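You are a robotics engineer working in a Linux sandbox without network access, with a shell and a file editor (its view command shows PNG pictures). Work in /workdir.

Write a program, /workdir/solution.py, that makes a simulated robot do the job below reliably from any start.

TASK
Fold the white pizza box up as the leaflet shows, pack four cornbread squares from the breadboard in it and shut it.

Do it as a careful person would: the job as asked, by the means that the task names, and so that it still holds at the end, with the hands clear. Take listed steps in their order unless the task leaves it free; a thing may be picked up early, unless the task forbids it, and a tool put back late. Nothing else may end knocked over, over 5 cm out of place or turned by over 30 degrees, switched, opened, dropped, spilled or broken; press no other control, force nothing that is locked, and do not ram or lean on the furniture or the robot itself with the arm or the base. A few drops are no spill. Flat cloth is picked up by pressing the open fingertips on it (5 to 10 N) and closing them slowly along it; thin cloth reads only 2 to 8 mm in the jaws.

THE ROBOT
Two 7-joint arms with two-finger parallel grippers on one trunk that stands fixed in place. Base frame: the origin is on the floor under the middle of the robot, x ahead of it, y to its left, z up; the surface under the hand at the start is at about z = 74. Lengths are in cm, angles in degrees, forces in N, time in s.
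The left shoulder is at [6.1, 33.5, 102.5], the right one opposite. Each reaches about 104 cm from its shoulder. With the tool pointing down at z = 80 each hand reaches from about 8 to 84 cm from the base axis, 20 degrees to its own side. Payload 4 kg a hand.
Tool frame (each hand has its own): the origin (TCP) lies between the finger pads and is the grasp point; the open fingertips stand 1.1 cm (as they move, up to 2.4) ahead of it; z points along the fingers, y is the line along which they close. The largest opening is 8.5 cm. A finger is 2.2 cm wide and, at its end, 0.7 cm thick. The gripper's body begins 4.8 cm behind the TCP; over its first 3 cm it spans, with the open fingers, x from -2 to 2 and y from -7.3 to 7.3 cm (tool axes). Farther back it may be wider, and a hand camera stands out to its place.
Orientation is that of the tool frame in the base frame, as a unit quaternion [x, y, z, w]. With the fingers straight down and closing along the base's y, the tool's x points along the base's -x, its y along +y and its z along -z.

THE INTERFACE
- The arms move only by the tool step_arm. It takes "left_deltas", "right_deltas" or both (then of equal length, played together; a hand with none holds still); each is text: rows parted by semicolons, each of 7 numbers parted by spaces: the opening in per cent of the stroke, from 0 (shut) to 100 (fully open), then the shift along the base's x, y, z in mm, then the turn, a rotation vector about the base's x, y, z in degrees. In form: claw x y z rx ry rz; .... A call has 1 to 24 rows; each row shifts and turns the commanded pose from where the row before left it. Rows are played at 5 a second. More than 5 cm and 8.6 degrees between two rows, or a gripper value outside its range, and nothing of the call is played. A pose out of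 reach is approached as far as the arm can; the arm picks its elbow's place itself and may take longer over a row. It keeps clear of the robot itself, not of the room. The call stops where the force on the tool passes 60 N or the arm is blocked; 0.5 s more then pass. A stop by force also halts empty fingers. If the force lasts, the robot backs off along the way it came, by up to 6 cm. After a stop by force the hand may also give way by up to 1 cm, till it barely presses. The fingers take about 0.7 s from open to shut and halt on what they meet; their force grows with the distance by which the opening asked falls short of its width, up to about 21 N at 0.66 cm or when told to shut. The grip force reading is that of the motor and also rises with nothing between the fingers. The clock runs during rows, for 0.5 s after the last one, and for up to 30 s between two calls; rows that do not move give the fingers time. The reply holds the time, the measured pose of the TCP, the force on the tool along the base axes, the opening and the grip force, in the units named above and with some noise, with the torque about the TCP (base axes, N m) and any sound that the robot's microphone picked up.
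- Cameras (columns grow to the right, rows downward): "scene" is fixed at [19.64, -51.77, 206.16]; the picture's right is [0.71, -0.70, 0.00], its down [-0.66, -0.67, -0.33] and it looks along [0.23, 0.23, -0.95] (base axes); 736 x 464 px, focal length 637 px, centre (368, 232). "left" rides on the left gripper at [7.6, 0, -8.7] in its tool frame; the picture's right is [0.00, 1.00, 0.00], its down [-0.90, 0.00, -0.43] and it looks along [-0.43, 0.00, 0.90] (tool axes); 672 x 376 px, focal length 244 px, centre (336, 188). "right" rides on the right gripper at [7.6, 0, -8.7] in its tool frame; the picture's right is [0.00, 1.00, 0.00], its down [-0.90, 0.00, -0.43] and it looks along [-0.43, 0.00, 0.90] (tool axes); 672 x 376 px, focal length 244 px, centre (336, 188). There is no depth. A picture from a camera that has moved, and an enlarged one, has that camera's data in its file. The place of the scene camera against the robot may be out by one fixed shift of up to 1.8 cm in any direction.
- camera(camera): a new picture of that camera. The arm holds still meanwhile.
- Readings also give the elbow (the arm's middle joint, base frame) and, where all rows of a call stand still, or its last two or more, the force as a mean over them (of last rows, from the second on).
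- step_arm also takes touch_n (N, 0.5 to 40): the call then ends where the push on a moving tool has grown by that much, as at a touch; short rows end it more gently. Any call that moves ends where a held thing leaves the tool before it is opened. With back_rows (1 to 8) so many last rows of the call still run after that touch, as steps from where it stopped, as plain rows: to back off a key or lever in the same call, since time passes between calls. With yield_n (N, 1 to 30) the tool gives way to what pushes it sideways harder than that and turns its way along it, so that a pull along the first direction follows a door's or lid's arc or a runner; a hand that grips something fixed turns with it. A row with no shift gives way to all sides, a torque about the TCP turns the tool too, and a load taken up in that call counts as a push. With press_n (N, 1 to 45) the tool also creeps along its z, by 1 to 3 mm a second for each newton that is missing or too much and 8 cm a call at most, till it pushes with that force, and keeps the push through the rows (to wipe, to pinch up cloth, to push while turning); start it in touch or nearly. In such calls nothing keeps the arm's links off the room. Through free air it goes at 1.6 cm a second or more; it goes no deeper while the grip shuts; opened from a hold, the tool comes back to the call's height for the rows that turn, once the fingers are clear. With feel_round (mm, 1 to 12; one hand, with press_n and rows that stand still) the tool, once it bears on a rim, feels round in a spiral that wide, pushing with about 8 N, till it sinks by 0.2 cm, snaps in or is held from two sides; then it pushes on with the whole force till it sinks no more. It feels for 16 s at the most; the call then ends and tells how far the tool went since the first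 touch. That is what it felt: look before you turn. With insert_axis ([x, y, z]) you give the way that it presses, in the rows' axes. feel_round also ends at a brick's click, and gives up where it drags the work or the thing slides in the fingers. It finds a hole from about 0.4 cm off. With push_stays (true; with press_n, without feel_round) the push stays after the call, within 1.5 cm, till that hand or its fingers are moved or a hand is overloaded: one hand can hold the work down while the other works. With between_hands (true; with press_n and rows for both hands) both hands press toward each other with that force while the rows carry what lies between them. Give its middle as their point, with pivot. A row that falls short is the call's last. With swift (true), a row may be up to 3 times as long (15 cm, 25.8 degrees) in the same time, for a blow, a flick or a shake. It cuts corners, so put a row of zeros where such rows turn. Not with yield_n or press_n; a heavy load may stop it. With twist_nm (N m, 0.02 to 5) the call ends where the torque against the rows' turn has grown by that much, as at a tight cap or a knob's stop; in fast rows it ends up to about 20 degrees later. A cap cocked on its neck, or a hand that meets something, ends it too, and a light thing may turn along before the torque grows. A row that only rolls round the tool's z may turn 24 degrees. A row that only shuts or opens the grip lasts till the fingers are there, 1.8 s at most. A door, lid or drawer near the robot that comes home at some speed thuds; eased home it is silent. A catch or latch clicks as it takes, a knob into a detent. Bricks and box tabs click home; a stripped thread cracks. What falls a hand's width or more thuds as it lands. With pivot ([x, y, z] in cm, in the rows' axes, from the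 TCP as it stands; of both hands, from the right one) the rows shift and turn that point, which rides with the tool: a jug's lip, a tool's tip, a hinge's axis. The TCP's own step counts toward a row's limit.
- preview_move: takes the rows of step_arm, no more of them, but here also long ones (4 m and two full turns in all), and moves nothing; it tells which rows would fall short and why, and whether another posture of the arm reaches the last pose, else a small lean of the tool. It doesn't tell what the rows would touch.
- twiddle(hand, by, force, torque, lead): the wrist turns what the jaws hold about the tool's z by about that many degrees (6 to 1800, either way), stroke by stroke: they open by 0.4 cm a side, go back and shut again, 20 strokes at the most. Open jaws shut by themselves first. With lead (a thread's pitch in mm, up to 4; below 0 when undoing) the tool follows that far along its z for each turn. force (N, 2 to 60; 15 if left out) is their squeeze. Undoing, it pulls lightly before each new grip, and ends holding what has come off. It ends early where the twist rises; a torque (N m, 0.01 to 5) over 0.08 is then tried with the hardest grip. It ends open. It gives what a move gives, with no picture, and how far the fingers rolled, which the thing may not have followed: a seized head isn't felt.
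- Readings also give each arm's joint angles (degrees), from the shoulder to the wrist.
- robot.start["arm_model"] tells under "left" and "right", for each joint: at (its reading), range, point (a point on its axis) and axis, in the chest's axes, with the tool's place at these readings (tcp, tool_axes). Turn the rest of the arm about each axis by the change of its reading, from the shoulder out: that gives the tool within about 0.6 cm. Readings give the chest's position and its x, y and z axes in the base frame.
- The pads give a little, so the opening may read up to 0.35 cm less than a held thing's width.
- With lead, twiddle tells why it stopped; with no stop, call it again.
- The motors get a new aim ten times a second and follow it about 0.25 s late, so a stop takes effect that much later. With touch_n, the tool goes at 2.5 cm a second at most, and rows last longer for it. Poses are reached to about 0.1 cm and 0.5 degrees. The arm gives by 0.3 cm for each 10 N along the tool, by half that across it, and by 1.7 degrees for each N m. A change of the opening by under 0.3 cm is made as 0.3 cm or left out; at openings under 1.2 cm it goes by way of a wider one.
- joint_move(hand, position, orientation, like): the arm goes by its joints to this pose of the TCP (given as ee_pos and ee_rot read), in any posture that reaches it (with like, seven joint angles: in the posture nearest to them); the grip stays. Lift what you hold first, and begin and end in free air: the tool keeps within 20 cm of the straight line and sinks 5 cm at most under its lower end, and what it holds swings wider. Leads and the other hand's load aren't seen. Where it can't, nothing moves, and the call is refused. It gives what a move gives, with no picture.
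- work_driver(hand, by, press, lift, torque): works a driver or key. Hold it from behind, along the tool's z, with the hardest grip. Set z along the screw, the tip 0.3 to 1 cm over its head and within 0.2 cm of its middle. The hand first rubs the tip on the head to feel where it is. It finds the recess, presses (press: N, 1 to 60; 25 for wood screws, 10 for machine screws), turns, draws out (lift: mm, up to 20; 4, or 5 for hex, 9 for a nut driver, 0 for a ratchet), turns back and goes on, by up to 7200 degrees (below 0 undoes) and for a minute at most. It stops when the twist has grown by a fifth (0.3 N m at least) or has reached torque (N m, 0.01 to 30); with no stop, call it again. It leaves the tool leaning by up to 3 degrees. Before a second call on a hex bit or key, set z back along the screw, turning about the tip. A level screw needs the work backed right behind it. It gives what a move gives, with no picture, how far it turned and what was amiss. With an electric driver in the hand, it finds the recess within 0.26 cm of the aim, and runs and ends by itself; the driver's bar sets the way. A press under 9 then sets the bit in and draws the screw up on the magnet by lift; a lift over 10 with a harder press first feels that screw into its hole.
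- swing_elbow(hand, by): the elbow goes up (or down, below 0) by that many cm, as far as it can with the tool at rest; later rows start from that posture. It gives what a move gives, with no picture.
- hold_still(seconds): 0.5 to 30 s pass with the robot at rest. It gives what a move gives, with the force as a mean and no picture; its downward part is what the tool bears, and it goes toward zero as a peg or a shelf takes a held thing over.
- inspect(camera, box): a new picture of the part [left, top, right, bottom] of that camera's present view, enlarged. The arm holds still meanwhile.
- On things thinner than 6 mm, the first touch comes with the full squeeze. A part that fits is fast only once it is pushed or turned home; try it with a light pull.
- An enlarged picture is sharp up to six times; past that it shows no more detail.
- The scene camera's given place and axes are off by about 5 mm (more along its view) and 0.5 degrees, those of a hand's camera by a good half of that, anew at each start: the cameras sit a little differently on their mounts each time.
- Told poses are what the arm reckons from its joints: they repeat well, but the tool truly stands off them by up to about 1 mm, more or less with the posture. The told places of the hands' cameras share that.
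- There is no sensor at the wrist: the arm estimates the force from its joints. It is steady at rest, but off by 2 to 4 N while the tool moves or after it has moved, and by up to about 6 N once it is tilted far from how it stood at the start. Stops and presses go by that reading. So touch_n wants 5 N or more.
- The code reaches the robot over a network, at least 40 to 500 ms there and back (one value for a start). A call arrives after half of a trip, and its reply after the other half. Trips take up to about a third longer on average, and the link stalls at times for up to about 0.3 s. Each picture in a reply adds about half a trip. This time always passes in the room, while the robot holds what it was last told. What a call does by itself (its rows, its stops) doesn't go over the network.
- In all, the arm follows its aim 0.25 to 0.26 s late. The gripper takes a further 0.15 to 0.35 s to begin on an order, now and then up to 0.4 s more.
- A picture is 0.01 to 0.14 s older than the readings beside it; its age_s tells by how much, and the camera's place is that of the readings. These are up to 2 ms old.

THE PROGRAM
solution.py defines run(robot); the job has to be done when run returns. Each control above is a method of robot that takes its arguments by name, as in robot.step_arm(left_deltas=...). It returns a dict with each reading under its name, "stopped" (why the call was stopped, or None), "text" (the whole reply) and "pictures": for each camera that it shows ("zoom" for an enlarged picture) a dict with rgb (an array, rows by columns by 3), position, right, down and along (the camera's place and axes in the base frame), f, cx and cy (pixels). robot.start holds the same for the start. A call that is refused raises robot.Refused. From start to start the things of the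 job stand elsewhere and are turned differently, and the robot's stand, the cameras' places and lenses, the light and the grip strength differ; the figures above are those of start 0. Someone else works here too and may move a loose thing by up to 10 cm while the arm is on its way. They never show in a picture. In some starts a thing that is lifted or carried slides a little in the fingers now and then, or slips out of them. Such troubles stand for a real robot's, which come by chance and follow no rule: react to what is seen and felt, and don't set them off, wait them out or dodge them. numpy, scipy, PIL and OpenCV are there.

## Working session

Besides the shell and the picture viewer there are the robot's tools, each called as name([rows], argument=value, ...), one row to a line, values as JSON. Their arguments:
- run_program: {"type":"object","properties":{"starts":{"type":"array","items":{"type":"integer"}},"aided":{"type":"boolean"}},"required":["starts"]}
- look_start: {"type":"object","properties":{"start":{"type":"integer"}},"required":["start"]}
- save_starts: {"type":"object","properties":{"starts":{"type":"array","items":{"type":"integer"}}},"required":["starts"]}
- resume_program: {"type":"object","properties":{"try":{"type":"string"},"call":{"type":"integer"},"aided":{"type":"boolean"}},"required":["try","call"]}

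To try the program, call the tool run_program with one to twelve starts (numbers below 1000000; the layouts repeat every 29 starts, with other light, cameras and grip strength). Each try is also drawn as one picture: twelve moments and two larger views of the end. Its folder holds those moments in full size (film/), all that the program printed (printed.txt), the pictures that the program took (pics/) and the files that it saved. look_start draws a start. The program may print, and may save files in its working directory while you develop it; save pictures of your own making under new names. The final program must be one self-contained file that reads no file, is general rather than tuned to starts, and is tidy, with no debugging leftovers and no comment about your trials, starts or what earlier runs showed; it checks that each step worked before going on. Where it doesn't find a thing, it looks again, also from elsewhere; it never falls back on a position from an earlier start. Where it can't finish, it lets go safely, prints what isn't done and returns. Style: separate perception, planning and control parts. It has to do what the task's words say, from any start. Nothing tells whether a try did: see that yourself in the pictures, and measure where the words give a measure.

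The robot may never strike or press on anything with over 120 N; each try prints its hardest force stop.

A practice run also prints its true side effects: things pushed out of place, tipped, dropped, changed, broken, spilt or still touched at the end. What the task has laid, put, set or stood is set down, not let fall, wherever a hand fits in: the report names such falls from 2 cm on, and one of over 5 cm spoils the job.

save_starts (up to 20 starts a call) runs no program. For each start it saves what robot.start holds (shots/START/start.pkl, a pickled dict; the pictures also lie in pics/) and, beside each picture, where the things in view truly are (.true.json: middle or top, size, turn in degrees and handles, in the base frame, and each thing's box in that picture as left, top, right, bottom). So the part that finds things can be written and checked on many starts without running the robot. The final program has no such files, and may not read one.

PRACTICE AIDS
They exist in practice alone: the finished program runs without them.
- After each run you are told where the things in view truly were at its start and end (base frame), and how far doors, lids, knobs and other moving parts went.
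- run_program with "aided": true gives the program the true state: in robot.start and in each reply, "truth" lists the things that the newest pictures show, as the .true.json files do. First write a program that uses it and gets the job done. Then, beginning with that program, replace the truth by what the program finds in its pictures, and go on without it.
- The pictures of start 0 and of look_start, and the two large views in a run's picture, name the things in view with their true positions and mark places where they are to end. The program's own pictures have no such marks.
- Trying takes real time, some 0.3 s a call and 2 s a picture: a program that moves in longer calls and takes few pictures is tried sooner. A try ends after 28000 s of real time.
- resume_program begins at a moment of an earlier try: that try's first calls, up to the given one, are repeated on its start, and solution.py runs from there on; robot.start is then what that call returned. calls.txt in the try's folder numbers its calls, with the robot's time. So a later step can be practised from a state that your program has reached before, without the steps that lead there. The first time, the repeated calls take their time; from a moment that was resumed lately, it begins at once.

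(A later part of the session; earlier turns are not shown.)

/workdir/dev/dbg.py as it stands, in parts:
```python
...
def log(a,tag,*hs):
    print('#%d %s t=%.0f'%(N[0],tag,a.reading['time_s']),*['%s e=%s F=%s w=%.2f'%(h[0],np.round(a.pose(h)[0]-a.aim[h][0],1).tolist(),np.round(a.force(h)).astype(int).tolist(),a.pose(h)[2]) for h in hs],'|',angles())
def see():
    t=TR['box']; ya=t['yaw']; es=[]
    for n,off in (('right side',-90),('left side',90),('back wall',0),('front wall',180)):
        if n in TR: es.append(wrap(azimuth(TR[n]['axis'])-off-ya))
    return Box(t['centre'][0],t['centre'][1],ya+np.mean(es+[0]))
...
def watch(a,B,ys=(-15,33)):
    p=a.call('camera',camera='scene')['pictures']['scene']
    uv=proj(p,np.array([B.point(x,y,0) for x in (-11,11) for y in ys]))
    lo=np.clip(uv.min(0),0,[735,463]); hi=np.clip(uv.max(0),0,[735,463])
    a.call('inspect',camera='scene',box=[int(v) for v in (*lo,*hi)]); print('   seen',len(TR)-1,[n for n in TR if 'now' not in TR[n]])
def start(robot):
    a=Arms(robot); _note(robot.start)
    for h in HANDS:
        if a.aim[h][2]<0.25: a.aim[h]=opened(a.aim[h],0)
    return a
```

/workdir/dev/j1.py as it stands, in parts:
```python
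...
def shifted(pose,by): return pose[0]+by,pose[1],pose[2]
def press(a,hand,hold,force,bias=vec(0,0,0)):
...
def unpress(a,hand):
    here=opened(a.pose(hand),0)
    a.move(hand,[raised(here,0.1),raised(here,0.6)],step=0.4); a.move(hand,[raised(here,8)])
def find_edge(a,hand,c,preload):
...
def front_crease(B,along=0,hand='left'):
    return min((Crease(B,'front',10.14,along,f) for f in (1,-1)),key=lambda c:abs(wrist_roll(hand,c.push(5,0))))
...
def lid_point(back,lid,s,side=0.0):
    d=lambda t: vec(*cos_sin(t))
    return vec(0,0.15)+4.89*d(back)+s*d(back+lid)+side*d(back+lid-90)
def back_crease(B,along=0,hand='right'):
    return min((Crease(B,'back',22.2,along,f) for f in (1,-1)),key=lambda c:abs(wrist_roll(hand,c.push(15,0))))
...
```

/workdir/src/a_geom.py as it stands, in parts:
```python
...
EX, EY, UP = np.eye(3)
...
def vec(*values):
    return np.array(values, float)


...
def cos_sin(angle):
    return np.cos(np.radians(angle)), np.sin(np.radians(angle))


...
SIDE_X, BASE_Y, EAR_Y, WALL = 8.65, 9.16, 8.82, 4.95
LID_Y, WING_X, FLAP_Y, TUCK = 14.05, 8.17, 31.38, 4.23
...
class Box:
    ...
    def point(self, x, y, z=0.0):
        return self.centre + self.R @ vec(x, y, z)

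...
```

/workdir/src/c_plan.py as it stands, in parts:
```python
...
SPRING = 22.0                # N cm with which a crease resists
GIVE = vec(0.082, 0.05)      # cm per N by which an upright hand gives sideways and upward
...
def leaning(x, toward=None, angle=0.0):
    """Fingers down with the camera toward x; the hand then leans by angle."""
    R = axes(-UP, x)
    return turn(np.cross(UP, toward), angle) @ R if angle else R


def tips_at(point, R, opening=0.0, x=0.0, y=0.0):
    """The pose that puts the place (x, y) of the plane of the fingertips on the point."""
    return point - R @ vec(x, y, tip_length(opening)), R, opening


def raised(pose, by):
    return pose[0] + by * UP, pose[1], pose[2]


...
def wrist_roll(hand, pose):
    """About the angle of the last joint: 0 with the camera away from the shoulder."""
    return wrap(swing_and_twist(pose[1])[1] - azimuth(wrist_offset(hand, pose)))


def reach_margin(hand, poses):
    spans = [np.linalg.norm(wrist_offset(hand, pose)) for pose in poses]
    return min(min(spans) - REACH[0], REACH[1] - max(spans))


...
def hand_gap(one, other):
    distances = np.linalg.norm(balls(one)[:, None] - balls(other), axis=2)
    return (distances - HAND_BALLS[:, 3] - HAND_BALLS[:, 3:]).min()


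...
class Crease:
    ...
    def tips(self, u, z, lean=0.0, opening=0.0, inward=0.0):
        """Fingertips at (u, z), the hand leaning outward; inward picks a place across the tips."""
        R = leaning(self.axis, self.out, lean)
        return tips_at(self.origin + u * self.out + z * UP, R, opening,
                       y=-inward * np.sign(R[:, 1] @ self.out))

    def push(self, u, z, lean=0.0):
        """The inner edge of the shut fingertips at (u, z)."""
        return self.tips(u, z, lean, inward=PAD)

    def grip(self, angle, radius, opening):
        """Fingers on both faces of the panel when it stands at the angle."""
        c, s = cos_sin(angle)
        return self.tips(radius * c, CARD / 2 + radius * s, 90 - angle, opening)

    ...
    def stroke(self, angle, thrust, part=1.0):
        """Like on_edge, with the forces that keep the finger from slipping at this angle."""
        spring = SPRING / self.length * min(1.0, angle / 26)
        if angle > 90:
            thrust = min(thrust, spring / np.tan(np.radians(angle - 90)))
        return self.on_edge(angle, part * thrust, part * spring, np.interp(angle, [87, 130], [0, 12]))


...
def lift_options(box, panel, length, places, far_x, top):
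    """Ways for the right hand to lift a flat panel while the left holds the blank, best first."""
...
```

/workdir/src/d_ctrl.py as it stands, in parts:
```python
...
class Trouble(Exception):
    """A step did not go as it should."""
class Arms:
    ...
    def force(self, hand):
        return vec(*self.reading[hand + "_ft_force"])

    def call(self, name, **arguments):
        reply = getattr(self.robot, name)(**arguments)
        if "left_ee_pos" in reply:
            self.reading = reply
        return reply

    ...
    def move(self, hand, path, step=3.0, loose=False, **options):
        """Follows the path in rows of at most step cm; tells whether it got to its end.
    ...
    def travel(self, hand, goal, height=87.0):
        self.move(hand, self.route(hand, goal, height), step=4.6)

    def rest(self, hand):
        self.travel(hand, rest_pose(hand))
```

resume_program(try="033_start1", call=232, aided=true)

```text
start 1: the program ran to its end; ended at 637 s after 43 calls; force stops 0; side effects: none; picture: runs/034_start1/film.png
truly, at the start (base frame, cm): white pizza box middle [60.8, -18.3, 74.1], turned 166.0 degrees; cornbread square middle [68.2, 7.6, 76.5], turned 90.0 degrees; white pizza box inside top [60.7, -18.4, 74.3], turned 166.0 degrees; cornbread square middle [59.3, 15.9, 76.5], turned 91.0 degrees; cornbread square middle [59.0, 7.9, 76.5], turned 87.0 degrees; cornbread square middle [68.5, 15.6, 76.5], turned 85.0 degrees; white pizza box right side middle [50.0, -15.6, 74.1], turned to 0.0 degrees (shut 90.0, open 0.0); white pizza box right back ear middle [47.2, -26.8, 74.1], turned to 0.0 degrees (shut 90.0, open 0.0); white pizza box back wall middle [57.9, -29.5, 74.1], turned to -0.0 degrees (shut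 90.0, open 0.0); white pizza box right front ear middle [52.9, -4.2, 74.1], turned to -0.0 degrees (shut 90.0, open 0.0); white pizza box front wall middle [63.6, -7.0, 74.1], turned to -0.0 degrees (shut 90.0, open 0.0); white pizza box right lid wing middle [45.3, -38.2, 74.1], turned to 0.0 degrees (shut 90.0, open 0.0); napkin middle [60.7, 32.2, 75.8], its own corners [[64.8, 34.4, 74.1], [70.3, 28.4, 74.1], [62.2, 23.3, 74.1], [49.6, 41.0, 74.1]], 29% lying open; white pizza box wall top middle [64.3, -4.3, 74.1], turned to -0.0 degrees (shut 90.0, open 0.0); white pizza box left side middle [71.5, -21.0, 74.1], turned to 0.0 degrees (shut 90.0, open 0.0); white pizza box lid middle [55.2, -40.3, 74.1], turned to 0.0 degrees (shut 90.0, open 0.0)
truly, at the end (base frame, cm): white pizza box middle [47.9, -19.8, 74.1], turned 180.0 degrees; cornbread square middle [68.2, 7.6, 76.5], turned 90.0 degrees; white pizza box inside top [47.9, -20.0, 74.3], turned 180.0 degrees; cornbread square middle [59.3, 15.9, 76.5], turned 91.0 degrees; cornbread square middle [59.0, 7.9, 76.5], turned 87.0 degrees; cornbread square middle [68.5, 15.6, 76.5], turned 85.0 degrees; white pizza box lid flap middle [47.8, -48.6, 84.0], turned to 99.7 degrees (shut 90.0, open 0.0); white pizza box right lid wing middle [39.8, -41.2, 81.0], turned to 94.8 degrees (shut 90.0, open 0.0); white pizza box lid middle [47.8, -41.6, 79.1], turned to -0.6 degrees (shut 90.0, open 0.0); white pizza box left lid wing middle [55.8, -41.3, 81.0], turned to 95.7 degrees (shut 90.0, open 0.0); white pizza box right back ear middle [41.9, -29.0, 76.7], turned to 82.5 degrees (shut 90.0, open 0.0); white pizza box back wall middle [47.9, -31.3, 75.1], turned to 21.9 degrees (shut 90.0, open 0.0);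 napkin middle [60.7, 32.2, 75.8], its own corners [[64.8, 34.4, 74.1], [70.3, 28.4, 74.1], [62.2, 23.3, 74.1], [49.6, 41.0, 74.1]], 29% lying open; white pizza box left back ear middle [53.8, -29.0, 76.7], turned to 83.1 degrees (shut 90.0, open 0.0); breadboard middle [63.7, 11.8, 74.5], turned 88.0 degrees; white pizza box right side middle [39.2, -19.8, 76.6], turned to 88.7 degrees (shut 90.0, open 0.0)
truly, parts that move: white pizza box right side turns from 90 (shut) to 0 (open) degrees: 0 at the start, 0 to 88.8 on the way, 88.7 at the end; white pizza box right back ear turns from 90 (shut) to 0 (open) degrees: 0 at the start, 0 to 82.5 on the way, 82.5 at the end; white pizza box back wall turns from 90 (shut) to 0 (open) degrees: -0 at the start, -0.1 to 21.9 on the way, 21.9 at the end; white pizza box right front ear turns from 90 (shut) to 0 (open) degrees: -0 at the start, -0 to 89.6 on the way, 89.6 at the end; white pizza box front wall turns from 90 (shut) to 0 (open) degrees: -0 at the start, -0 to -0 on the way, -0 at the end; white pizza box right lid wing turns from 90 (shut) to 0 (open) degrees: 0 at the start, 0 to 160.7 on the way, 94.8 at the end; white pizza box wall top turns from 90 (shut) to 0 (open) degrees: -0 at the start, -0 to 80.3 on the way, 80.3 at the end; white pizza box left side turns from 90 (shut) to 0 (open) degrees: 0 at the start, 0 to 88.8 on the way, 88.7 at the end
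#6 held t=558 l e=[0.1, -0.8, 2.4] F=[-7, 0, 21] w=0.00 | (47.9 -19.8 74.2 180.0 t0) llw=34.3 lf=101.4 rlw=94.8
#9 over t=565 r e=[0.3, 0.0, 0.1] F=[3, 0, -4] w=0.00 | (47.9 -19.8 74.2 180.0 t0) llw=68.9 lf=101.4 rlw=94.8
#10 over t=568 r e=[0.3, -0.0, 0.2] F=[3, 1, -1] w=0.00 | (47.9 -19.8 74.2 180.0 t0) llw=92.0 lf=101.4 rlw=94.8
#11 over t=570 r e=[0.2, 0.0, 0.3] F=[2, 2, 1] w=0.00 | (47.9 -19.8 74.2 180.0 t0) llw=121.6 lf=101.4 rlw=94.8
#12 over t=572 r e=[0.1, -0.0, 0.3] F=[0, 3, 2] w=0.00 | (47.9 -19.8 74.2 180.0 t0) llw=152.8 lf=101.4 rlw=94.8
#13 over t=573 r e=[0.1, 0.0, 0.3] F=[0, 1, 2] w=0.00 | (47.9 -19.8 74.2 180.0 t0) llw=160.8 lf=101.4 rlw=94.8
#14 held t=580 r e=[0.1, -0.0, 0.2] F=[0, 1, 1] w=0.00 | (47.9 -19.8 74.2 180.0 t0) llw=161.8 lf=101.4 rlw=94.8
#15 back t=582 r e=[0.1, -0.0, 0.1] F=[0, 2, -2] w=0.00 | (47.9 -19.8 74.2 180.0 t0) llw=95.9 lf=101.4 rlw=94.8
#16 released t=585 | (47.9 -19.8 74.2 180.0 t0) llw=95.7 lf=101.4 rlw=94.8
   seen 12 ['box', 'inside', 'napkin', 'breadboard', 'sq']
#28 held t=606 l e=[0.6, -0.4, 1.5] F=[-1, -3, 19] w=0.00 | (47.9 -19.8 74.1 180.0 t0) rlw=94.8
#31 flap gripped t=612 r e=[0.1, -0.0, -0.0] F=[-2, 1, -2] w=0.28 | (47.9 -19.8 74.1 180.0 t0) llw=95.7 lf=99.7 rlw=94.8
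gap -1.4198168494024586
#32 lid 29 t=614 r e=[0.1, 0.0, 0.0] F=[0, 2, -5] w=0.32 | (47.9 -19.8 74.1 180.0 t0) llw=95.7 l=11.0 lf=86.7 rlw=94.8
   #33 the right wrist leant on something, up to 6 N
#33 lid 62 t=617 r e=[0.1, 0.1, 0.1] F=[2, 2, -6] w=0.32 | (47.9 -19.9 74.1 180.0 t0) llw=95.7 l=8.4 lf=86.6 rlw=94.8
#34 held t=622 r e=[0.1, 0.1, 0.0] F=[1, 1, -6] w=0.28 | (47.9 -19.9 74.1 180.0 t0) llw=95.7 l=8.4 lf=86.9 rlw=94.8
   #35 the left wrist leant on something, up to 6 N
#36 opened t=626 r e=[0.1, 0.0, 0.1] F=[-1, 2, -1] w=3.00 | (47.9 -19.9 74.1 180.0 t0) llw=95.7 l=-0.6 lf=99.7 rlw=94.8
#37 free t=628 | (47.9 -19.9 74.1 180.0 t0) llw=95.7 l=-0.6 lf=99.7
   seen 12 ['box', 'inside', 'napkin', 'breadboard', 'sq']
#43 end t=637 | (47.9 -19.8 74.1 180.0 t0) bw=21.9 llw=95.7 l=-0.6 lf=99.7 rlw=94.8
```

```bash
cd /workdir
cat > dev/e19.py <<'E'
def lid_tip(B,T,s=15.3,x=0):
    back=min(T,90); u,z=lid_point(back,T-back,s,0.15); out=B.R@EY
    lean=np.interp(T,[20,90,120,165],[45,45,30,0]); R=leaning(-out,out,lean)
    return tips_at(B.point(x,BASE_Y+u,z),R,x=np.interp(T,[100,150],[1.1,-0.0]))
def run(robot):
    a=start(robot); B=see(); MUTE.extend(['ear','side','front','inner','top']); h='right'
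    c=front_crease(B,0); G=lambda z,w: c.tips(-0.3,z,0,w)
    a.travel('left',G(8,3.5)); a.move('left',[G(2.8,3.5)],step=1.5); a.grip('left',0.3); log(a,'front held','left')
    P=lid_tip(B,7); print([ (T,round(wrist_roll(h,lid_tip(B,T))),round(reach_margin(h,[lid_tip(B,T)])),round(hand_gap(lid_tip(B,T),a.aim['left']),1)) for T in (7,60,90,120,180)])
    a.travel(h,shifted(P,B.R@EY*4+UP*1),92); a.move(h,[P],step=1.5); log(a,'behind',h)
    for lo,hi in ((7,50),(50,90),(90,118),(118,140),(140,160),(160,168),(168,174),(174,178),(178,181),(181,183)):
        if lo==118: a.grip('left',3); a.move('left',[G(7,3),shifted(G(9,3),-8*B.R@EY)],step=1.5,loose=True); a.rest('left'); log(a,'left off'); a.call('camera',camera='left')
        a.move(h,[lid_tip(B,t) for t in np.linspace(lo,hi,int((hi-lo)/2.5)+2)[1:]]); log(a,'lid %d'%hi,h)
    a.call('hold_still',seconds=6); log(a,'held',h)
    for t in (180,177,172): a.move(h,[lid_tip(B,t)],step=0.5); log(a,'eased',h)
    a.move(h,[raised(a.aim[h],10)],step=1); log(a,'off',h)
E
./mk src/a_geom.py src/c_plan.py src/d_ctrl.py dev/dbg.py dev/j1.py dev/e19.py
```

```text
(no output)
```

resume_program(try="034_start1", call=275, aided=true)

```text
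start 1: the program crashed; ended at 677 s after 19 calls; force stops 1, the hardest at 67 N; side effects: pizza lid is still touched; pizza flap is still touched; picture: runs/035_start1/film.png
truly, at the start (base frame, cm): white pizza box middle [60.8, -18.3, 74.1], turned 166.0 degrees; cornbread square middle [68.2, 7.6, 76.5], turned 90.0 degrees; white pizza box inside top [60.7, -18.4, 74.3], turned 166.0 degrees; cornbread square middle [59.3, 15.9, 76.5], turned 91.0 degrees; cornbread square middle [59.0, 7.9, 76.5], turned 87.0 degrees; cornbread square middle [68.5, 15.6, 76.5], turned 85.0 degrees; white pizza box right side middle [50.0, -15.6, 74.1], turned to 0.0 degrees (shut 90.0, open 0.0); white pizza box right back ear middle [47.2, -26.8, 74.1], turned to 0.0 degrees (shut 90.0, open 0.0); white pizza box back wall middle [57.9, -29.5, 74.1], turned to -0.0 degrees (shut 90.0, open 0.0); white pizza box right front ear middle [52.9, -4.2, 74.1], turned to -0.0 degrees (shut 90.0, open 0.0); white pizza box front wall middle [63.6, -7.0, 74.1], turned to -0.0 degrees (shut 90.0, open 0.0); white pizza box right lid wing middle [45.3, -38.2, 74.1], turned to 0.0 degrees (shut 90.0, open 0.0); napkin middle [60.7, 32.2, 75.8], its own corners [[64.8, 34.4, 74.1], [70.3, 28.4, 74.1], [62.2, 23.3, 74.1], [49.6, 41.0, 74.1]], 29% lying open; white pizza box wall top middle [64.3, -4.3, 74.1], turned to -0.0 degrees (shut 90.0, open 0.0); white pizza box left side middle [71.5, -21.0, 74.1], turned to 0.0 degrees (shut 90.0, open 0.0); white pizza box lid middle [55.2, -40.3, 74.1], turned to 0.0 degrees (shut 90.0, open 0.0)
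truly, at the end (base frame, cm): white pizza box middle [47.7, -4.3, 74.1], turned 177.0 degrees; cornbread square middle [68.2, 7.7, 76.5], turned 90.0 degrees; white pizza box inside top [47.7, -4.5, 74.3], turned 177.0 degrees; cornbread square middle [59.3, 16.0, 76.5], turned 91.0 degrees; cornbread square middle [59.0, 8.0, 76.5], turned 87.0 degrees; cornbread square middle [68.5, 15.7, 76.5], turned 85.0 degrees; white pizza box lid middle [47.4, -11.4, 87.5], turned to 12.9 degrees (shut 90.0, open 0.0); white pizza box back wall middle [47.2, -13.4, 76.6], turned to 90.5 degrees (shut 90.0, open 0.0); white pizza box left lid wing middle [55.5, -9.9, 87.4], turned to 95.6 degrees (shut 90.0, open 0.0); white pizza box left back ear middle [53.2, -13.4, 76.7], turned to 90.0 degrees (shut 90.0, open 0.0); white pizza box right lid wing middle [39.4, -9.0, 87.4], turned to 94.7 degrees (shut 90.0, open 0.0); white pizza box right back ear middle [41.3, -12.8, 76.7], turned to 90.0 degrees (shut 90.0, open 0.0); white pizza box lid flap middle [47.5, -8.0, 94.4], turned to 125.0 degrees (shut 90.0, open 0.0); white pizza box left side middle [56.4, -4.8, 76.6], turned to 88.7 degrees (shut 90.0, open 0.0); white pizza box right side middle [39.1, -3.8, 76.6], turned to 88.7 degrees (shut 90.0, open 0.0); white pizza box wall top middle [48.2, 4.6, 79.1], turned to 78.1 degrees (shut 90.0, open 0.0)
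truly, parts that move: white pizza box right side turns from 90 (shut) to 0 (open) degrees: 0 at the start, 0 to 88.8 on the way, 88.7 at the end; white pizza box right back ear turns from 90 (shut) to 0 (open) degrees: 0 at the start, 0 to 93.9 on the way, 90 at the end; white pizza box back wall turns from 90 (shut) to 0 (open) degrees: -0 at the start, -0 to 90.7 on the way, 90.5 at the end; white pizza box right front ear turns from 90 (shut) to 0 (open) degrees: -0 at the start, -0 to 89.6 on the way, 89.6 at the end; white pizza box front wall turns from 90 (shut) to 0 (open) degrees: -0 at the start, -0 to -0 on the way, -0 at the end; white pizza box right lid wing turns from 90 (shut) to 0 (open) degrees: 0 at the start, 0 to 94.8 on the way, 94.7 at the end; white pizza box wall top turns from 90 (shut) to 0 (open) degrees: -0 at the start, -0 to 78.1 on the way, 78.1 at the end; white pizza box left side turns from 90 (shut) to 0 (open) degrees: 0 at the start, 0 to 88.8 on the way, 88.7 at the end
 74.2 -180.0 t0) llw=95.6 l=5.8 lf=99.7 rlw=94.8
#7 lid 90 t=657 r e=[0.1, -0.0, 0.0] F=[-1, 0, -3] w=0.00 | (48.0 -19.8 74.2 -180.0 t0) bw=82.8 llw=95.6 l=9.3 lf=99.7 rlw=94.8
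#8 lid 118 t=660 r e=[0.1, 0.0, 0.0] F=[0, -1, -2] w=0.00 | (48.0 -19.8 74.2 -180.0 t0) bw=90.5 llw=95.6 l=27.7 lf=99.7 rlw=94.8
#11 left off t=666 | (47.8 -4.6 74.2 179.0 t0) bw=58.6 llw=95.6 l=12.0 lf=99.7 rlw=94.7
#13 lid 140 t=669 r e=[0.1, 0.0, 0.1] F=[0, 0, -1] w=0.00 | (47.8 -4.5 74.2 178.0 t0) bw=70.4 llw=95.6 l=13.9 lf=99.7 rlw=94.7
#14 lid 160 t=671 r e=[0.1, -0.0, 0.0] F=[0, 0, -1] w=0.00 | (47.7 -4.4 74.2 177.0 t0) bw=82.9 llw=95.6 l=14.6 lf=99.7 rlw=94.7
#15 lid 168 t=673 r e=[0.2, -0.0, 0.1] F=[1, 0, -1] w=0.00 | (47.7 -4.3 74.1 177.0 t0) bw=89.0 llw=95.6 l=14.2 lf=119.7 rlw=94.7
#16 lid 174 t=674 r e=[0.2, -0.1, 1.4] F=[-4, -5, 24] w=0.00 | (47.7 -4.3 74.1 177.0 t0) bw=90.6 llw=95.6 l=13.2 lf=125.9 rlw=94.7
#17 lid 178 t=675 r e=[0.3, -0.2, 2.2] F=[-8, -9, 40] w=0.00 | (47.7 -4.3 74.1 177.0 t0) bw=90.6 llw=95.6 l=13.5 lf=129.4 rlw=94.7
#18 lid 181 t=676 r e=[0.4, -0.2, 2.9] F=[-10, -11, 53] w=0.00 | (47.7 -4.3 74.1 177.0 t0) bw=90.7 llw=95.6 l=13.4 lf=131.3 rlw=94.7
   #19 stops so far: 1, the hardest at 67 N stopped in row 1 (right hand): the force on the tool passed its limit at 67 N (the readings are from after the stop); the commanded pose is now the measured one
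#19 STOP t=677 l e=[-0.0, -0.0, -0.0] F=[0, -2, -2] w=0.00 r e=[0.4, -0.2, 3.3] F=[-2, -2, 7] w=0.00 | (47.7 -4.3 74.1 177.0 t0) bw=90.5 llw=95.6 l=13.0 lf=125.0 rlw=94.7
[15.9, 7.3, -3.4, 107.8, 0.6, 64.7, -19.7] [20.7, 34.1, -5.8, 100.1, 5.6, 45.2, 60.5] [11.29, 32.08, 144.19] [28.21, -25.22, 137.42]
Traceback (most recent call last):
  File "solution.py", line 577, in run
    a.move(h,[lid_tip(B,t) for t in np.linspace(lo,hi,int((hi-lo)/2.5)+2)[1:]]); log(a,'lid %d'%hi,h)
    ~~~~~~^^^^^^^^^^^^^^^^^^^^^^^^^^^^^^^^^^^^^^^^^^^^^^^^^^^^^^^^^^^^^^^^^^^^^
  File "solution.py", line 356, in move
    raise Trouble("the %s hand was stopped (%s)" % (hand, reply["stopped"] or "out of reach"))
<run_path>.Trouble: the right hand was stopped (stopped in row 1 (right hand): the force on the tool passed its limit at 67 N (the readings are from after the stop); the commanded pose is now the measured one)
```

View /workdir/runs/035_start1/film.png

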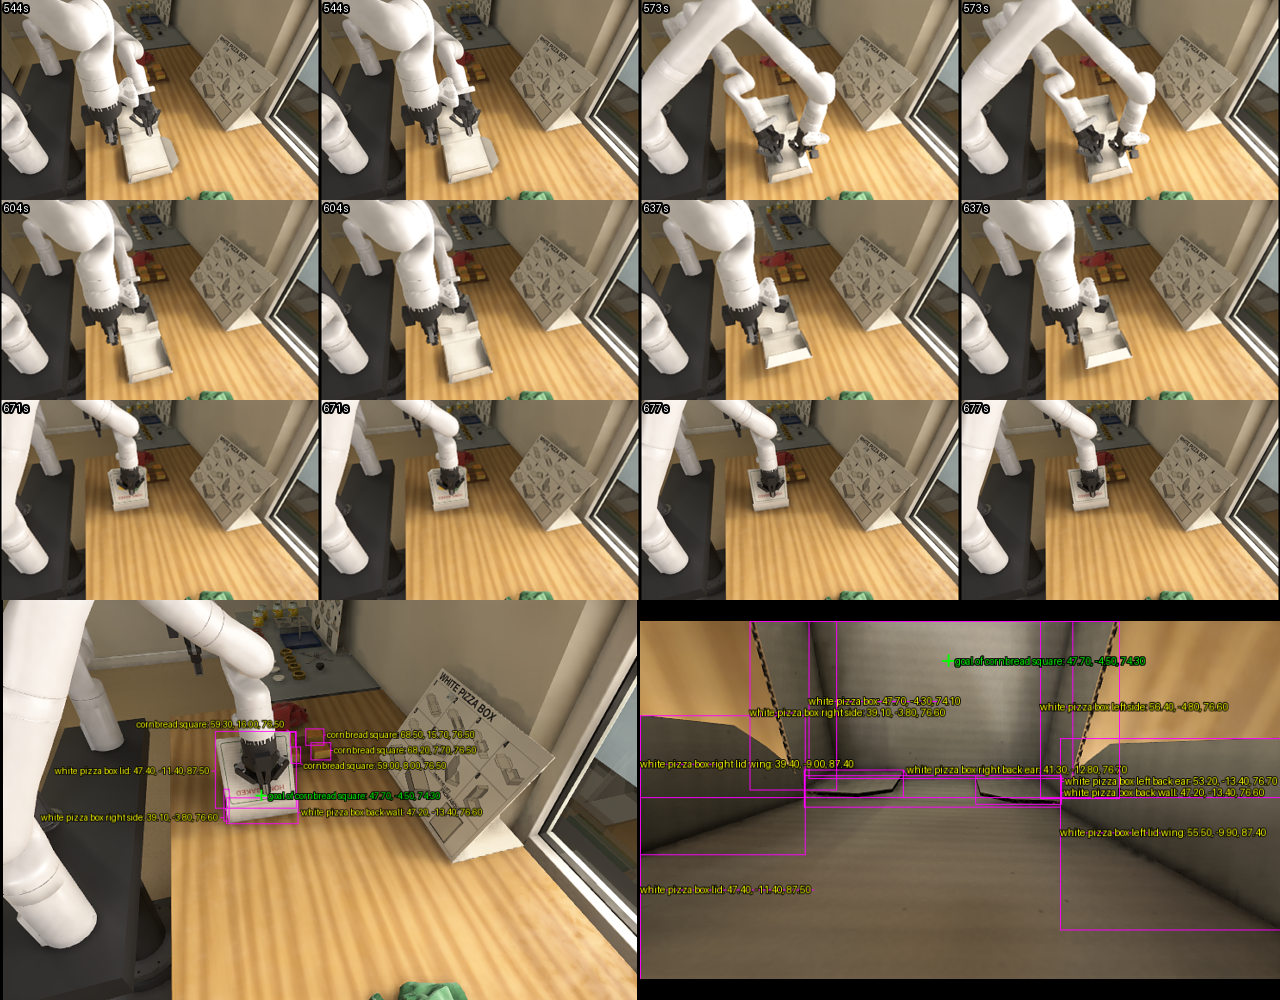

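```bash
cd /workdir; head -8 runs/035_start1/printed.txt | cut -c1-200
```

```text
#3 front held t=643 l e=[0.0, 0.0, 0.1] F=[-2, -1, -1] w=0.96 | (47.9 -19.8 74.2 180.0 t0) bw=21.8 l=-0.7 lf=99.7 rlw=94.8
[(7, 134, 15, np.float64(33.3)), (60, 126, 20, np.float64(24.1)), (90, 116, 23, np.float64(13.8)), (120, 97, 20, np.float64(2.5)), (180, 65, 21, np.float64(-8.3))]
#5 behind t=649 r e=[0.1, 0.0, 0.0] F=[-1, 1, -2] w=0.00 | (48.0 -19.8 74.2 -180.0 t0) llw=95.6 l=-0.9 lf=99.7 rlw=94.8
#6 lid 50 t=653 r e=[0.1, 0.0, 0.1] F=[-2, -1, -6] w=0.00 | (48.0 -19.8 74.2 -180.0 t0) llw=95.6 l=5.8 lf=99.7 rlw=94.8
#7 lid 90 t=657 r e=[0.1, -0.0, 0.0] F=[-1, 0, -3] w=0.00 | (48.0 -19.8 74.2 -180.0 t0) bw=82.8 llw=95.6 l=9.3 lf=99.7 rlw=94.8
#8 lid 118 t=660 r e=[0.1, 0.0, 0.0] F=[0, -1, -2] w=0.00 | (48.0 -19.8 74.2 -180.0 t0) bw=90.5 llw=95.6 l=27.7 lf=99.7 rlw=94.8
#11 left off t=666 | (47.8 -4.6 74.2 179.0 t0) bw=58.6 llw=95.6 l=12.0 lf=99.7 rlw=94.7
#13 lid 140 t=669 r e=[0.1, 0.0, 0.1] F=[0, 0, -1] w=0.00 | (47.8 -4.5 74.2 178.0 t0) bw=70.4 llw=95.6 l=13.9 lf=99.7 rlw=94.7
```

```bash
cd /workdir; cat > dev/e19.py <<'E'
def lid_tip(B,T,s=15.0,x=-1.5):
    back=min(T,90); u,z=lid_point(back,T-back,s,0.15); out=B.R@EY
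    lean=np.interp(T,[20,90,120,170],[45,45,32,0]); R=leaning(-out,out,lean)
    return tips_at(B.point(x,BASE_Y+u,z),R,x=np.interp(T,[100,165],[1.1,-0.0]))
def front_pinch(B,w,back=0.0,sx=1):
    side=sx*B.R@EX; R=leaning(-side,side,38)
    return tips_at(B.point(4.5*sx,-BASE_Y+0.32,4.1)-back*R[:,2],R,w)
def run(robot):
    a=start(robot); B=see(); MUTE.extend(['ear','side','front','inner','top']); h='right'
    G=lambda w,b=0: front_pinch(B,w,b); print(wrist_roll('left',G(0)),reach_margin('left',[G(0)]))
    a.travel('left',G(2.4,4)); a.move('left',[G(2.4)],step=1.5); a.grip('left',0.3); log(a,'front held','left')
    P=lid_tip(B,7); print([ (T,round(wrist_roll(h,lid_tip(B,T))),round(reach_margin(h,[lid_tip(B,T)])),round(float(hand_gap(lid_tip(B,T),a.aim['left'])),1)) for T in (7,60,90,120,146)])
    a.travel(h,shifted(P,B.R@EY*4+UP*1),92); a.move(h,[P],step=1.5)
    for lo,hi in ((7,90),(90,146),(146,160),(160,168),(168,174),(174,178),(178,181),(181,183)):
        if lo==146: a.grip('left',2.4); log(a,'opened'); a.move('left',[G(2.4,7)],step=1.5,loose=True); a.rest('left'); log(a,'left off'); a.call('camera',camera='left')
        ok=a.move(h,[lid_tip(B,t) for t in np.linspace(lo,hi,int((hi-lo)/2.5)+2)[1:]],**({'touch_n':25} if lo>140 else {})); log(a,'lid %d'%hi,h)
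        if not ok or a.force(h)[2]>35: break
    a.call('hold_still',seconds=6); log(a,'held',h)
    for t in (180,177,172): a.move(h,[lid_tip(B,min(t,hi))],step=0.5); log(a,'eased',h)
    a.move(h,[raised(a.aim[h],10)],step=1); log(a,'off',h)
E
./mk src/a_geom.py src/c_plan.py src/d_ctrl.py dev/dbg.py dev/j1.py dev/e19.py
```

```text
(no output)
```

resume_program(try="034_start1", call=275, aided=true)

```text
start 1: the program ran to its end; ended at 688 s after 23 calls; force stops 0; side effects: none; picture: runs/036_start1/film.png
truly, at the start (base frame, cm): white pizza box middle [60.8, -18.3, 74.1], turned 166.0 degrees; cornbread square middle [68.2, 7.6, 76.5], turned 90.0 degrees; white pizza box inside top [60.7, -18.4, 74.3], turned 166.0 degrees; cornbread square middle [59.3, 15.9, 76.5], turned 91.0 degrees; cornbread square middle [59.0, 7.9, 76.5], turned 87.0 degrees; cornbread square middle [68.5, 15.6, 76.5], turned 85.0 degrees; white pizza box right side middle [50.0, -15.6, 74.1], turned to 0.0 degrees (shut 90.0, open 0.0); white pizza box right back ear middle [47.2, -26.8, 74.1], turned to 0.0 degrees (shut 90.0, open 0.0); white pizza box back wall middle [57.9, -29.5, 74.1], turned to -0.0 degrees (shut 90.0, open 0.0); white pizza box right front ear middle [52.9, -4.2, 74.1], turned to -0.0 degrees (shut 90.0, open 0.0); white pizza box front wall middle [63.6, -7.0, 74.1], turned to -0.0 degrees (shut 90.0, open 0.0); white pizza box right lid wing middle [45.3, -38.2, 74.1], turned to 0.0 degrees (shut 90.0, open 0.0); napkin middle [60.7, 32.2, 75.8], its own corners [[64.8, 34.4, 74.1], [70.3, 28.4, 74.1], [62.2, 23.3, 74.1], [49.6, 41.0, 74.1]], 29% lying open; white pizza box wall top middle [64.3, -4.3, 74.1],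 turned to -0.0 degrees (shut 90.0, open 0.0); white pizza box left side middle [71.5, -21.0, 74.1], turned to 0.0 degrees (shut 90.0, open 0.0); white pizza box lid middle [55.2, -40.3, 74.1], turned to 0.0 degrees (shut 90.0, open 0.0)
truly, at the end (base frame, cm): white pizza box middle [48.1, -18.0, 74.1], turned -176.0 degrees; cornbread square middle [68.2, 7.6, 76.5], turned 90.0 degrees; white pizza box inside top [48.1, -18.2, 74.3], turned -176.0 degrees; cornbread square middle [59.3, 15.9, 76.5], turned 91.0 degrees; cornbread square middle [59.0, 7.9, 76.5], turned 87.0 degrees; cornbread square middle [68.5, 15.6, 76.5], turned 85.0 degrees; white pizza box lid flap middle [48.5, -23.6, 93.7], turned to 99.7 degrees (shut 90.0, open 0.0); white pizza box left lid wing middle [56.7, -25.3, 86.0], turned to 95.5 degrees (shut 90.0, open 0.0); white pizza box wall top middle [47.4, -9.2, 79.1], turned to 77.9 degrees (shut 90.0, open 0.0); white pizza box lid middle [48.8, -27.8, 86.3], turned to 55.5 degrees (shut 90.0, open 0.0); white pizza box right lid wing middle [40.6, -26.5, 86.0], turned to 94.7 degrees (shut 90.0, open 0.0); white pizza box inner wall middle [47.4, -9.6, 76.8], turned to 101.1 degrees (shut 90.0, open 0.0); white pizza box front wall middle [47.4, -8.9, 76.6], turned to 89.6 degrees (shut 90.0, open 0.0); white pizza box left side middle [56.7, -17.4, 76.6], turned to 89.4 degrees (shut 90.0, open 0.0); white pizza box right side middle [39.4, -18.7, 76.6], turned to 89.4 degrees (shut 90.0, open 0.0); white pizza box left back ear middle [54.7, -26.5, 76.6], turned to 86.7 degrees (shut 90.0, open 0.0)
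truly, parts that move: white pizza box right side turns from 90 (shut) to 0 (open) degrees: 0 at the start, 0 to 89.4 on the way, 89.4 at the end; white pizza box right back ear turns from 90 (shut) to 0 (open) degrees: 0 at the start, 0 to 82.5 on the way, 82.5 at the end; white pizza box back wall turns from 90 (shut) to 0 (open) degrees: -0 at the start, -0 to 21.9 on the way, 21.7 at the end; white pizza box right front ear turns from 90 (shut) to 0 (open) degrees: -0 at the start, -0 to 89.7 on the way, 89.6 at the end; white pizza box front wall turns from 90 (shut) to 0 (open) degrees: -0 at the start, -0 to 89.7 on the way, 89.6 at the end; white pizza box right lid wing turns from 90 (shut) to 0 (open) degrees: 0 at the start, 0 to 106.1 on the way, 94.7 at the end; white pizza box wall top turns from 90 (shut) to 0 (open) degrees: -0 at the start, -0 to 80.3 on the way, 77.9 at the end; white pizza box left side turns from 90 (shut) to 0 (open) degrees: 0 at the start, 0 to 89.4 on the way, 89.4 at the end
69.37122128247987 21.544719518584905
#3 front held t=643 l e=[0.0, -0.0, -0.0] F=[-2, -1, -2] w=0.96 | (48.0 -19.8 74.2 -180.0 t0) bw=21.7 lf=99.7 rlw=94.8
[(7, 132, 14, 34.6), (60, 125, 19, 26.1), (90, 115, 23, 17.1), (120, 98, 21, 9.8), (146, 80, 21, 3.6)]
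#7 lid 90 t=657 r e=[-0.0, 0.0, 0.1] F=[0, 0, -4] w=0.00 | (48.0 -19.8 74.2 -179.0 t0) llw=95.6 l=9.3 lf=99.7 rlw=94.8
#8 lid 146 t=662 r e=[0.0, -0.0, 0.1] F=[0, -1, -3] w=0.00 | (48.1 -19.7 74.2 -179.0 t0) llw=95.6 l=55.7 lf=99.7 rlw=106.1
#9 opened t=663 | (48.3 -19.7 74.2 -177.0 t0) llw=95.6 l=55.6 lf=99.7 rlw=105.7
#11 left off t=668 | (48.2 -19.3 74.1 -177.0 t0) llw=95.6 l=54.8 lf=99.7 rlw=94.8
#13 lid 160 t=670 r e=[0.0, -0.0, 0.1] F=[-2, 1, -1] w=0.00 | (48.2 -18.6 74.1 -176.0 t0) llw=95.6 l=68.3 lf=99.7 rlw=94.8
#14 lid 168 t=671 r e=[-0.0, -0.0, 0.1] F=[0, 0, -2] w=0.00 | (48.1 -18.2 74.1 -176.0 t0) llw=95.6 l=76.4 lf=99.7 rlw=94.8
#15 lid 174 t=673 r e=[0.0, -0.0, 0.1] F=[0, 1, -2] w=0.00 | (48.1 -18.0 74.1 -176.0 t0) llw=95.6 l=82.8 lf=99.7 rlw=94.8
#16 lid 178 t=674 r e=[-0.0, -0.0, 0.1] F=[0, 1, -1] w=0.00 | (48.1 -18.0 74.1 -176.0 t0) llw=95.6 l=87.1 lf=99.7 rlw=94.8
#17 lid 181 t=675 r e=[0.0, -0.0, 0.2] F=[-1, 0, -1] w=0.00 | (48.1 -18.0 74.1 -176.0 t0) llw=95.6 l=90.0 lf=99.7 rlw=94.8
#18 lid 183 t=676 r e=[-0.0, 0.0, 0.3] F=[-1, 1, 1] w=0.00 | (48.1 -18.0 74.1 -176.0 t0) llw=95.6 l=91.9 lf=99.7 rlw=94.8
#19 held t=682 r e=[-0.0, 0.0, 0.3] F=[-1, 1, 2] w=0.00 | (48.1 -18.0 74.1 -176.0 t0) llw=95.6 l=91.9 lf=99.7 rlw=94.8
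#20 eased t=683 r e=[0.0, -0.0, 0.1] F=[-2, 1, -3] w=0.00 | (48.1 -18.0 74.1 -176.0 t0) llw=95.6 l=89.8 lf=99.7 rlw=94.8
#21 eased t=684 r e=[-0.1, -0.0, 0.1] F=[-2, 2, -2] w=0.00 | (48.1 -18.0 74.1 -176.0 t0) llw=95.6 l=87.8 lf=99.7 rlw=94.8
#22 eased t=686 r e=[0.0, 0.0, 0.1] F=[0, 1, -2] w=0.00 | (48.1 -18.0 74.1 -176.0 t0) llw=95.6 l=84.7 lf=99.7 rlw=94.8
#23 off t=688 r e=[-0.0, 0.0, 0.1] F=[0, 1, -2] w=0.00 | (48.1 -18.0 74.1 -176.0 t0) llw=95.5 l=55.5 lf=99.7 rlw=94.7
```

```bash
cd /workdir
cat > dev/j2.py <<'E'
def sweep(c,t,part=1.0):
    L=c.length; cc,s=cos_sin(t); r=L-0.55
    f=part*SPRING/L*np.clip((t-25)/20,0,1)*vec(s,-cc)
    if t<=90: p=vec(L*cc+0.15*s+0.65,np.interp(s,[0.42,1],[0.3,L-1.25]))
    else: p=vec(r*cc+0.15*s,0.15+r*s-0.15*cc)+np.interp(t,[90,125],[1,0])*vec(0.65,-0.85)
    return c.push(*(p-GIVE*f),np.interp(t,[87,130],[0,12]))
def two_stroke(a,hand,c,top,preload=1.25,hold=6):
    L=c.length; P=find_edge(a,hand,c,preload)
    a.move(hand,[c.stroke(t,P) for t in np.arange(0,61,3)]+[c.stroke(60,P)]*3); log(a,'lifted',hand)
    a.move(hand,[c.stroke(60-30*u,P,1-u) for u in np.linspace(0,1,7)]+[c.push(L+1.6,L/2+0.5),c.push(L+1.6,0.3)],step=1); log(a,'released',hand)
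    ts=np.linspace(15,top,int((top-15)/4)+1)
    ok=a.move(hand,[sweep(c,t) for t in ts if t<70],step=1,touch_n=16); log(a,'swept',hand)
    if not ok: raise Trouble('flat')
    a.move(hand,[sweep(c,t) for t in ts if t>=70],step=1)
    a.call('hold_still',seconds=hold); log(a,'held',hand); rest=0.657*(top-12.5)
    a.move(hand,[sweep(c,top+(rest-4-top)*u,1-u) for u in np.linspace(0,1,12)])
    a.move(hand,[shifted(a.aim[hand],c.out*0.6+UP*0.5),shifted(a.aim[hand],c.out*1.0+UP*4)],step=1); log(a,'released')
def fold_panel(a,B,panel,L,places,far_x,top,hold_s=6):
    o=lift_options(B,panel,L,places,far_x,top)[0]; print(np.round(o[1:3],1),o[5]); c,hold=o[3:5]
    a.rest('right'); press(a,'left',hold,27,8.5*c.out)
    two_stroke(a,'right',c,top,hold=hold_s); a.rest('right'); unpress(a,'left'); a.rest('left')
def front_pinch(B,w,back=0.0,sx=1):
    side=sx*B.R@EX; R=leaning(-side,side,40)
    return tips_at(B.point(4.8*sx,-BASE_Y+0.32,4.2)-back*R[:,2],R,w)
def pinch_front(a,B):
    a.travel('left',front_pinch(B,2.4,4)); a.move('left',[front_pinch(B,2.4)],step=1.5); a.grip('left',0.3); log(a,'front held','left')
def free_front(a,B):
    a.grip('left',2.4); a.move('left',[front_pinch(B,2.4,7)],step=1.5,loose=True)
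def stand_lid(a,B,top=105,flap=51,hand='right'):
    c=back_crease(B,2)
    def G(T,fl,r=2.2,w=0):
        b=min(T*0.9,89); return c.tips(*(lid_point(b,T-b,17.33)+r*vec(*cos_sin(T+fl))),90-T-fl,w)
    a.travel(hand,G(0,flap+8,6.5,4.2)); a.move(hand,[G(0,flap+8,2.4,4.2)],step=1.5); a.move(hand,[G(0,flap+8,2.4,w) for w in (3,2,1,0,0)]); log(a,'flap gripped',hand)
    F=lambda t: np.interp(t,[0,20,top],[flap+8,flap,flap-20])
    print('gap',hand_gap(G(top,F(top)),a.aim['left']))
    for ts in np.array_split(np.linspace(0,top,30),2): a.move(hand,[G(t,F(t),2.4) for t in ts]); log(a,'lid %d'%ts[-1],hand)
    a.call('hold_still',seconds=5); log(a,'held',hand)
    a.move(hand,[G(t,f,2.4) for t,f in zip(np.linspace(top,44,14),np.linspace(F(top),flap,14))]); a.grip(hand,3); log(a,'opened',hand)
    a.move(hand,[G(44,flap,7,3)],step=1.5,loose=True); log(a,'free')
E
cat > dev/e20.py <<'E'
def run(robot):
    a=start(robot); MUTE.extend(['ear','side','front','inner','top']); edge=24
    a.rest('left'); a.rest('right'); B=see(); watch(a,B); B=see()
    fold_panel(a,B,('wing',-1),TUCK,(-2,0,2),edge+59,158); B=see()
    fold_panel(a,B,('wing',1),TUCK,(-2,0,2),edge+59,158); B=see()
    fold_panel(a,B,'flap',TUCK,(-3,0,3),edge+59,90,3); B=see(); watch(a,B); B=see()
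    pinch_front(a,B); stand_lid(a,B); a.rest('right'); free_front(a,B); a.rest('left'); watch(a,B); log(a,'end')
E
./mk src/a_geom.py src/c_plan.py src/d_ctrl.py dev/dbg.py dev/j1.py dev/j2.py dev/e20.py; cat dev/e15.py; sed -n '155,164p' runs/031_start1/calls.txt
```

```text
def run(robot):
    a=start(robot); B=see(); MUTE.extend(['back ear']); h='left'
    a.aim[h]=opened(a.aim[h],0)
    log(a,'start',h,'right'); print(a.reading.get('left_gripper_force'))
    a.call('camera',camera='left'); a.call('inspect',camera='right',box=[200,0,480,150]); watch(a,B,(-15,10))
    base=a.aim[h]
    for d in ((0,-0.4,0),(0,-0.8,0),(0,0,0),(0,0,0.5),(0,0,1.0),(0,0,0),(0,0,-0.6),(0,0,-1.2)):
        a.move(h,[shifted(base,vec(*d))]*3,step=0.2,loose=True); log(a,str(d),h)
155 360.3 s step_arm
156 361.3 s step_arm
157 364.1 s step_arm
158 365.3 s step_arm
159 366.9 s step_arm
160 369.9 s step_arm
161 373.9 s step_arm
162 374.0 s camera
163 374.1 s inspect
164 375.6 s step_arm
```

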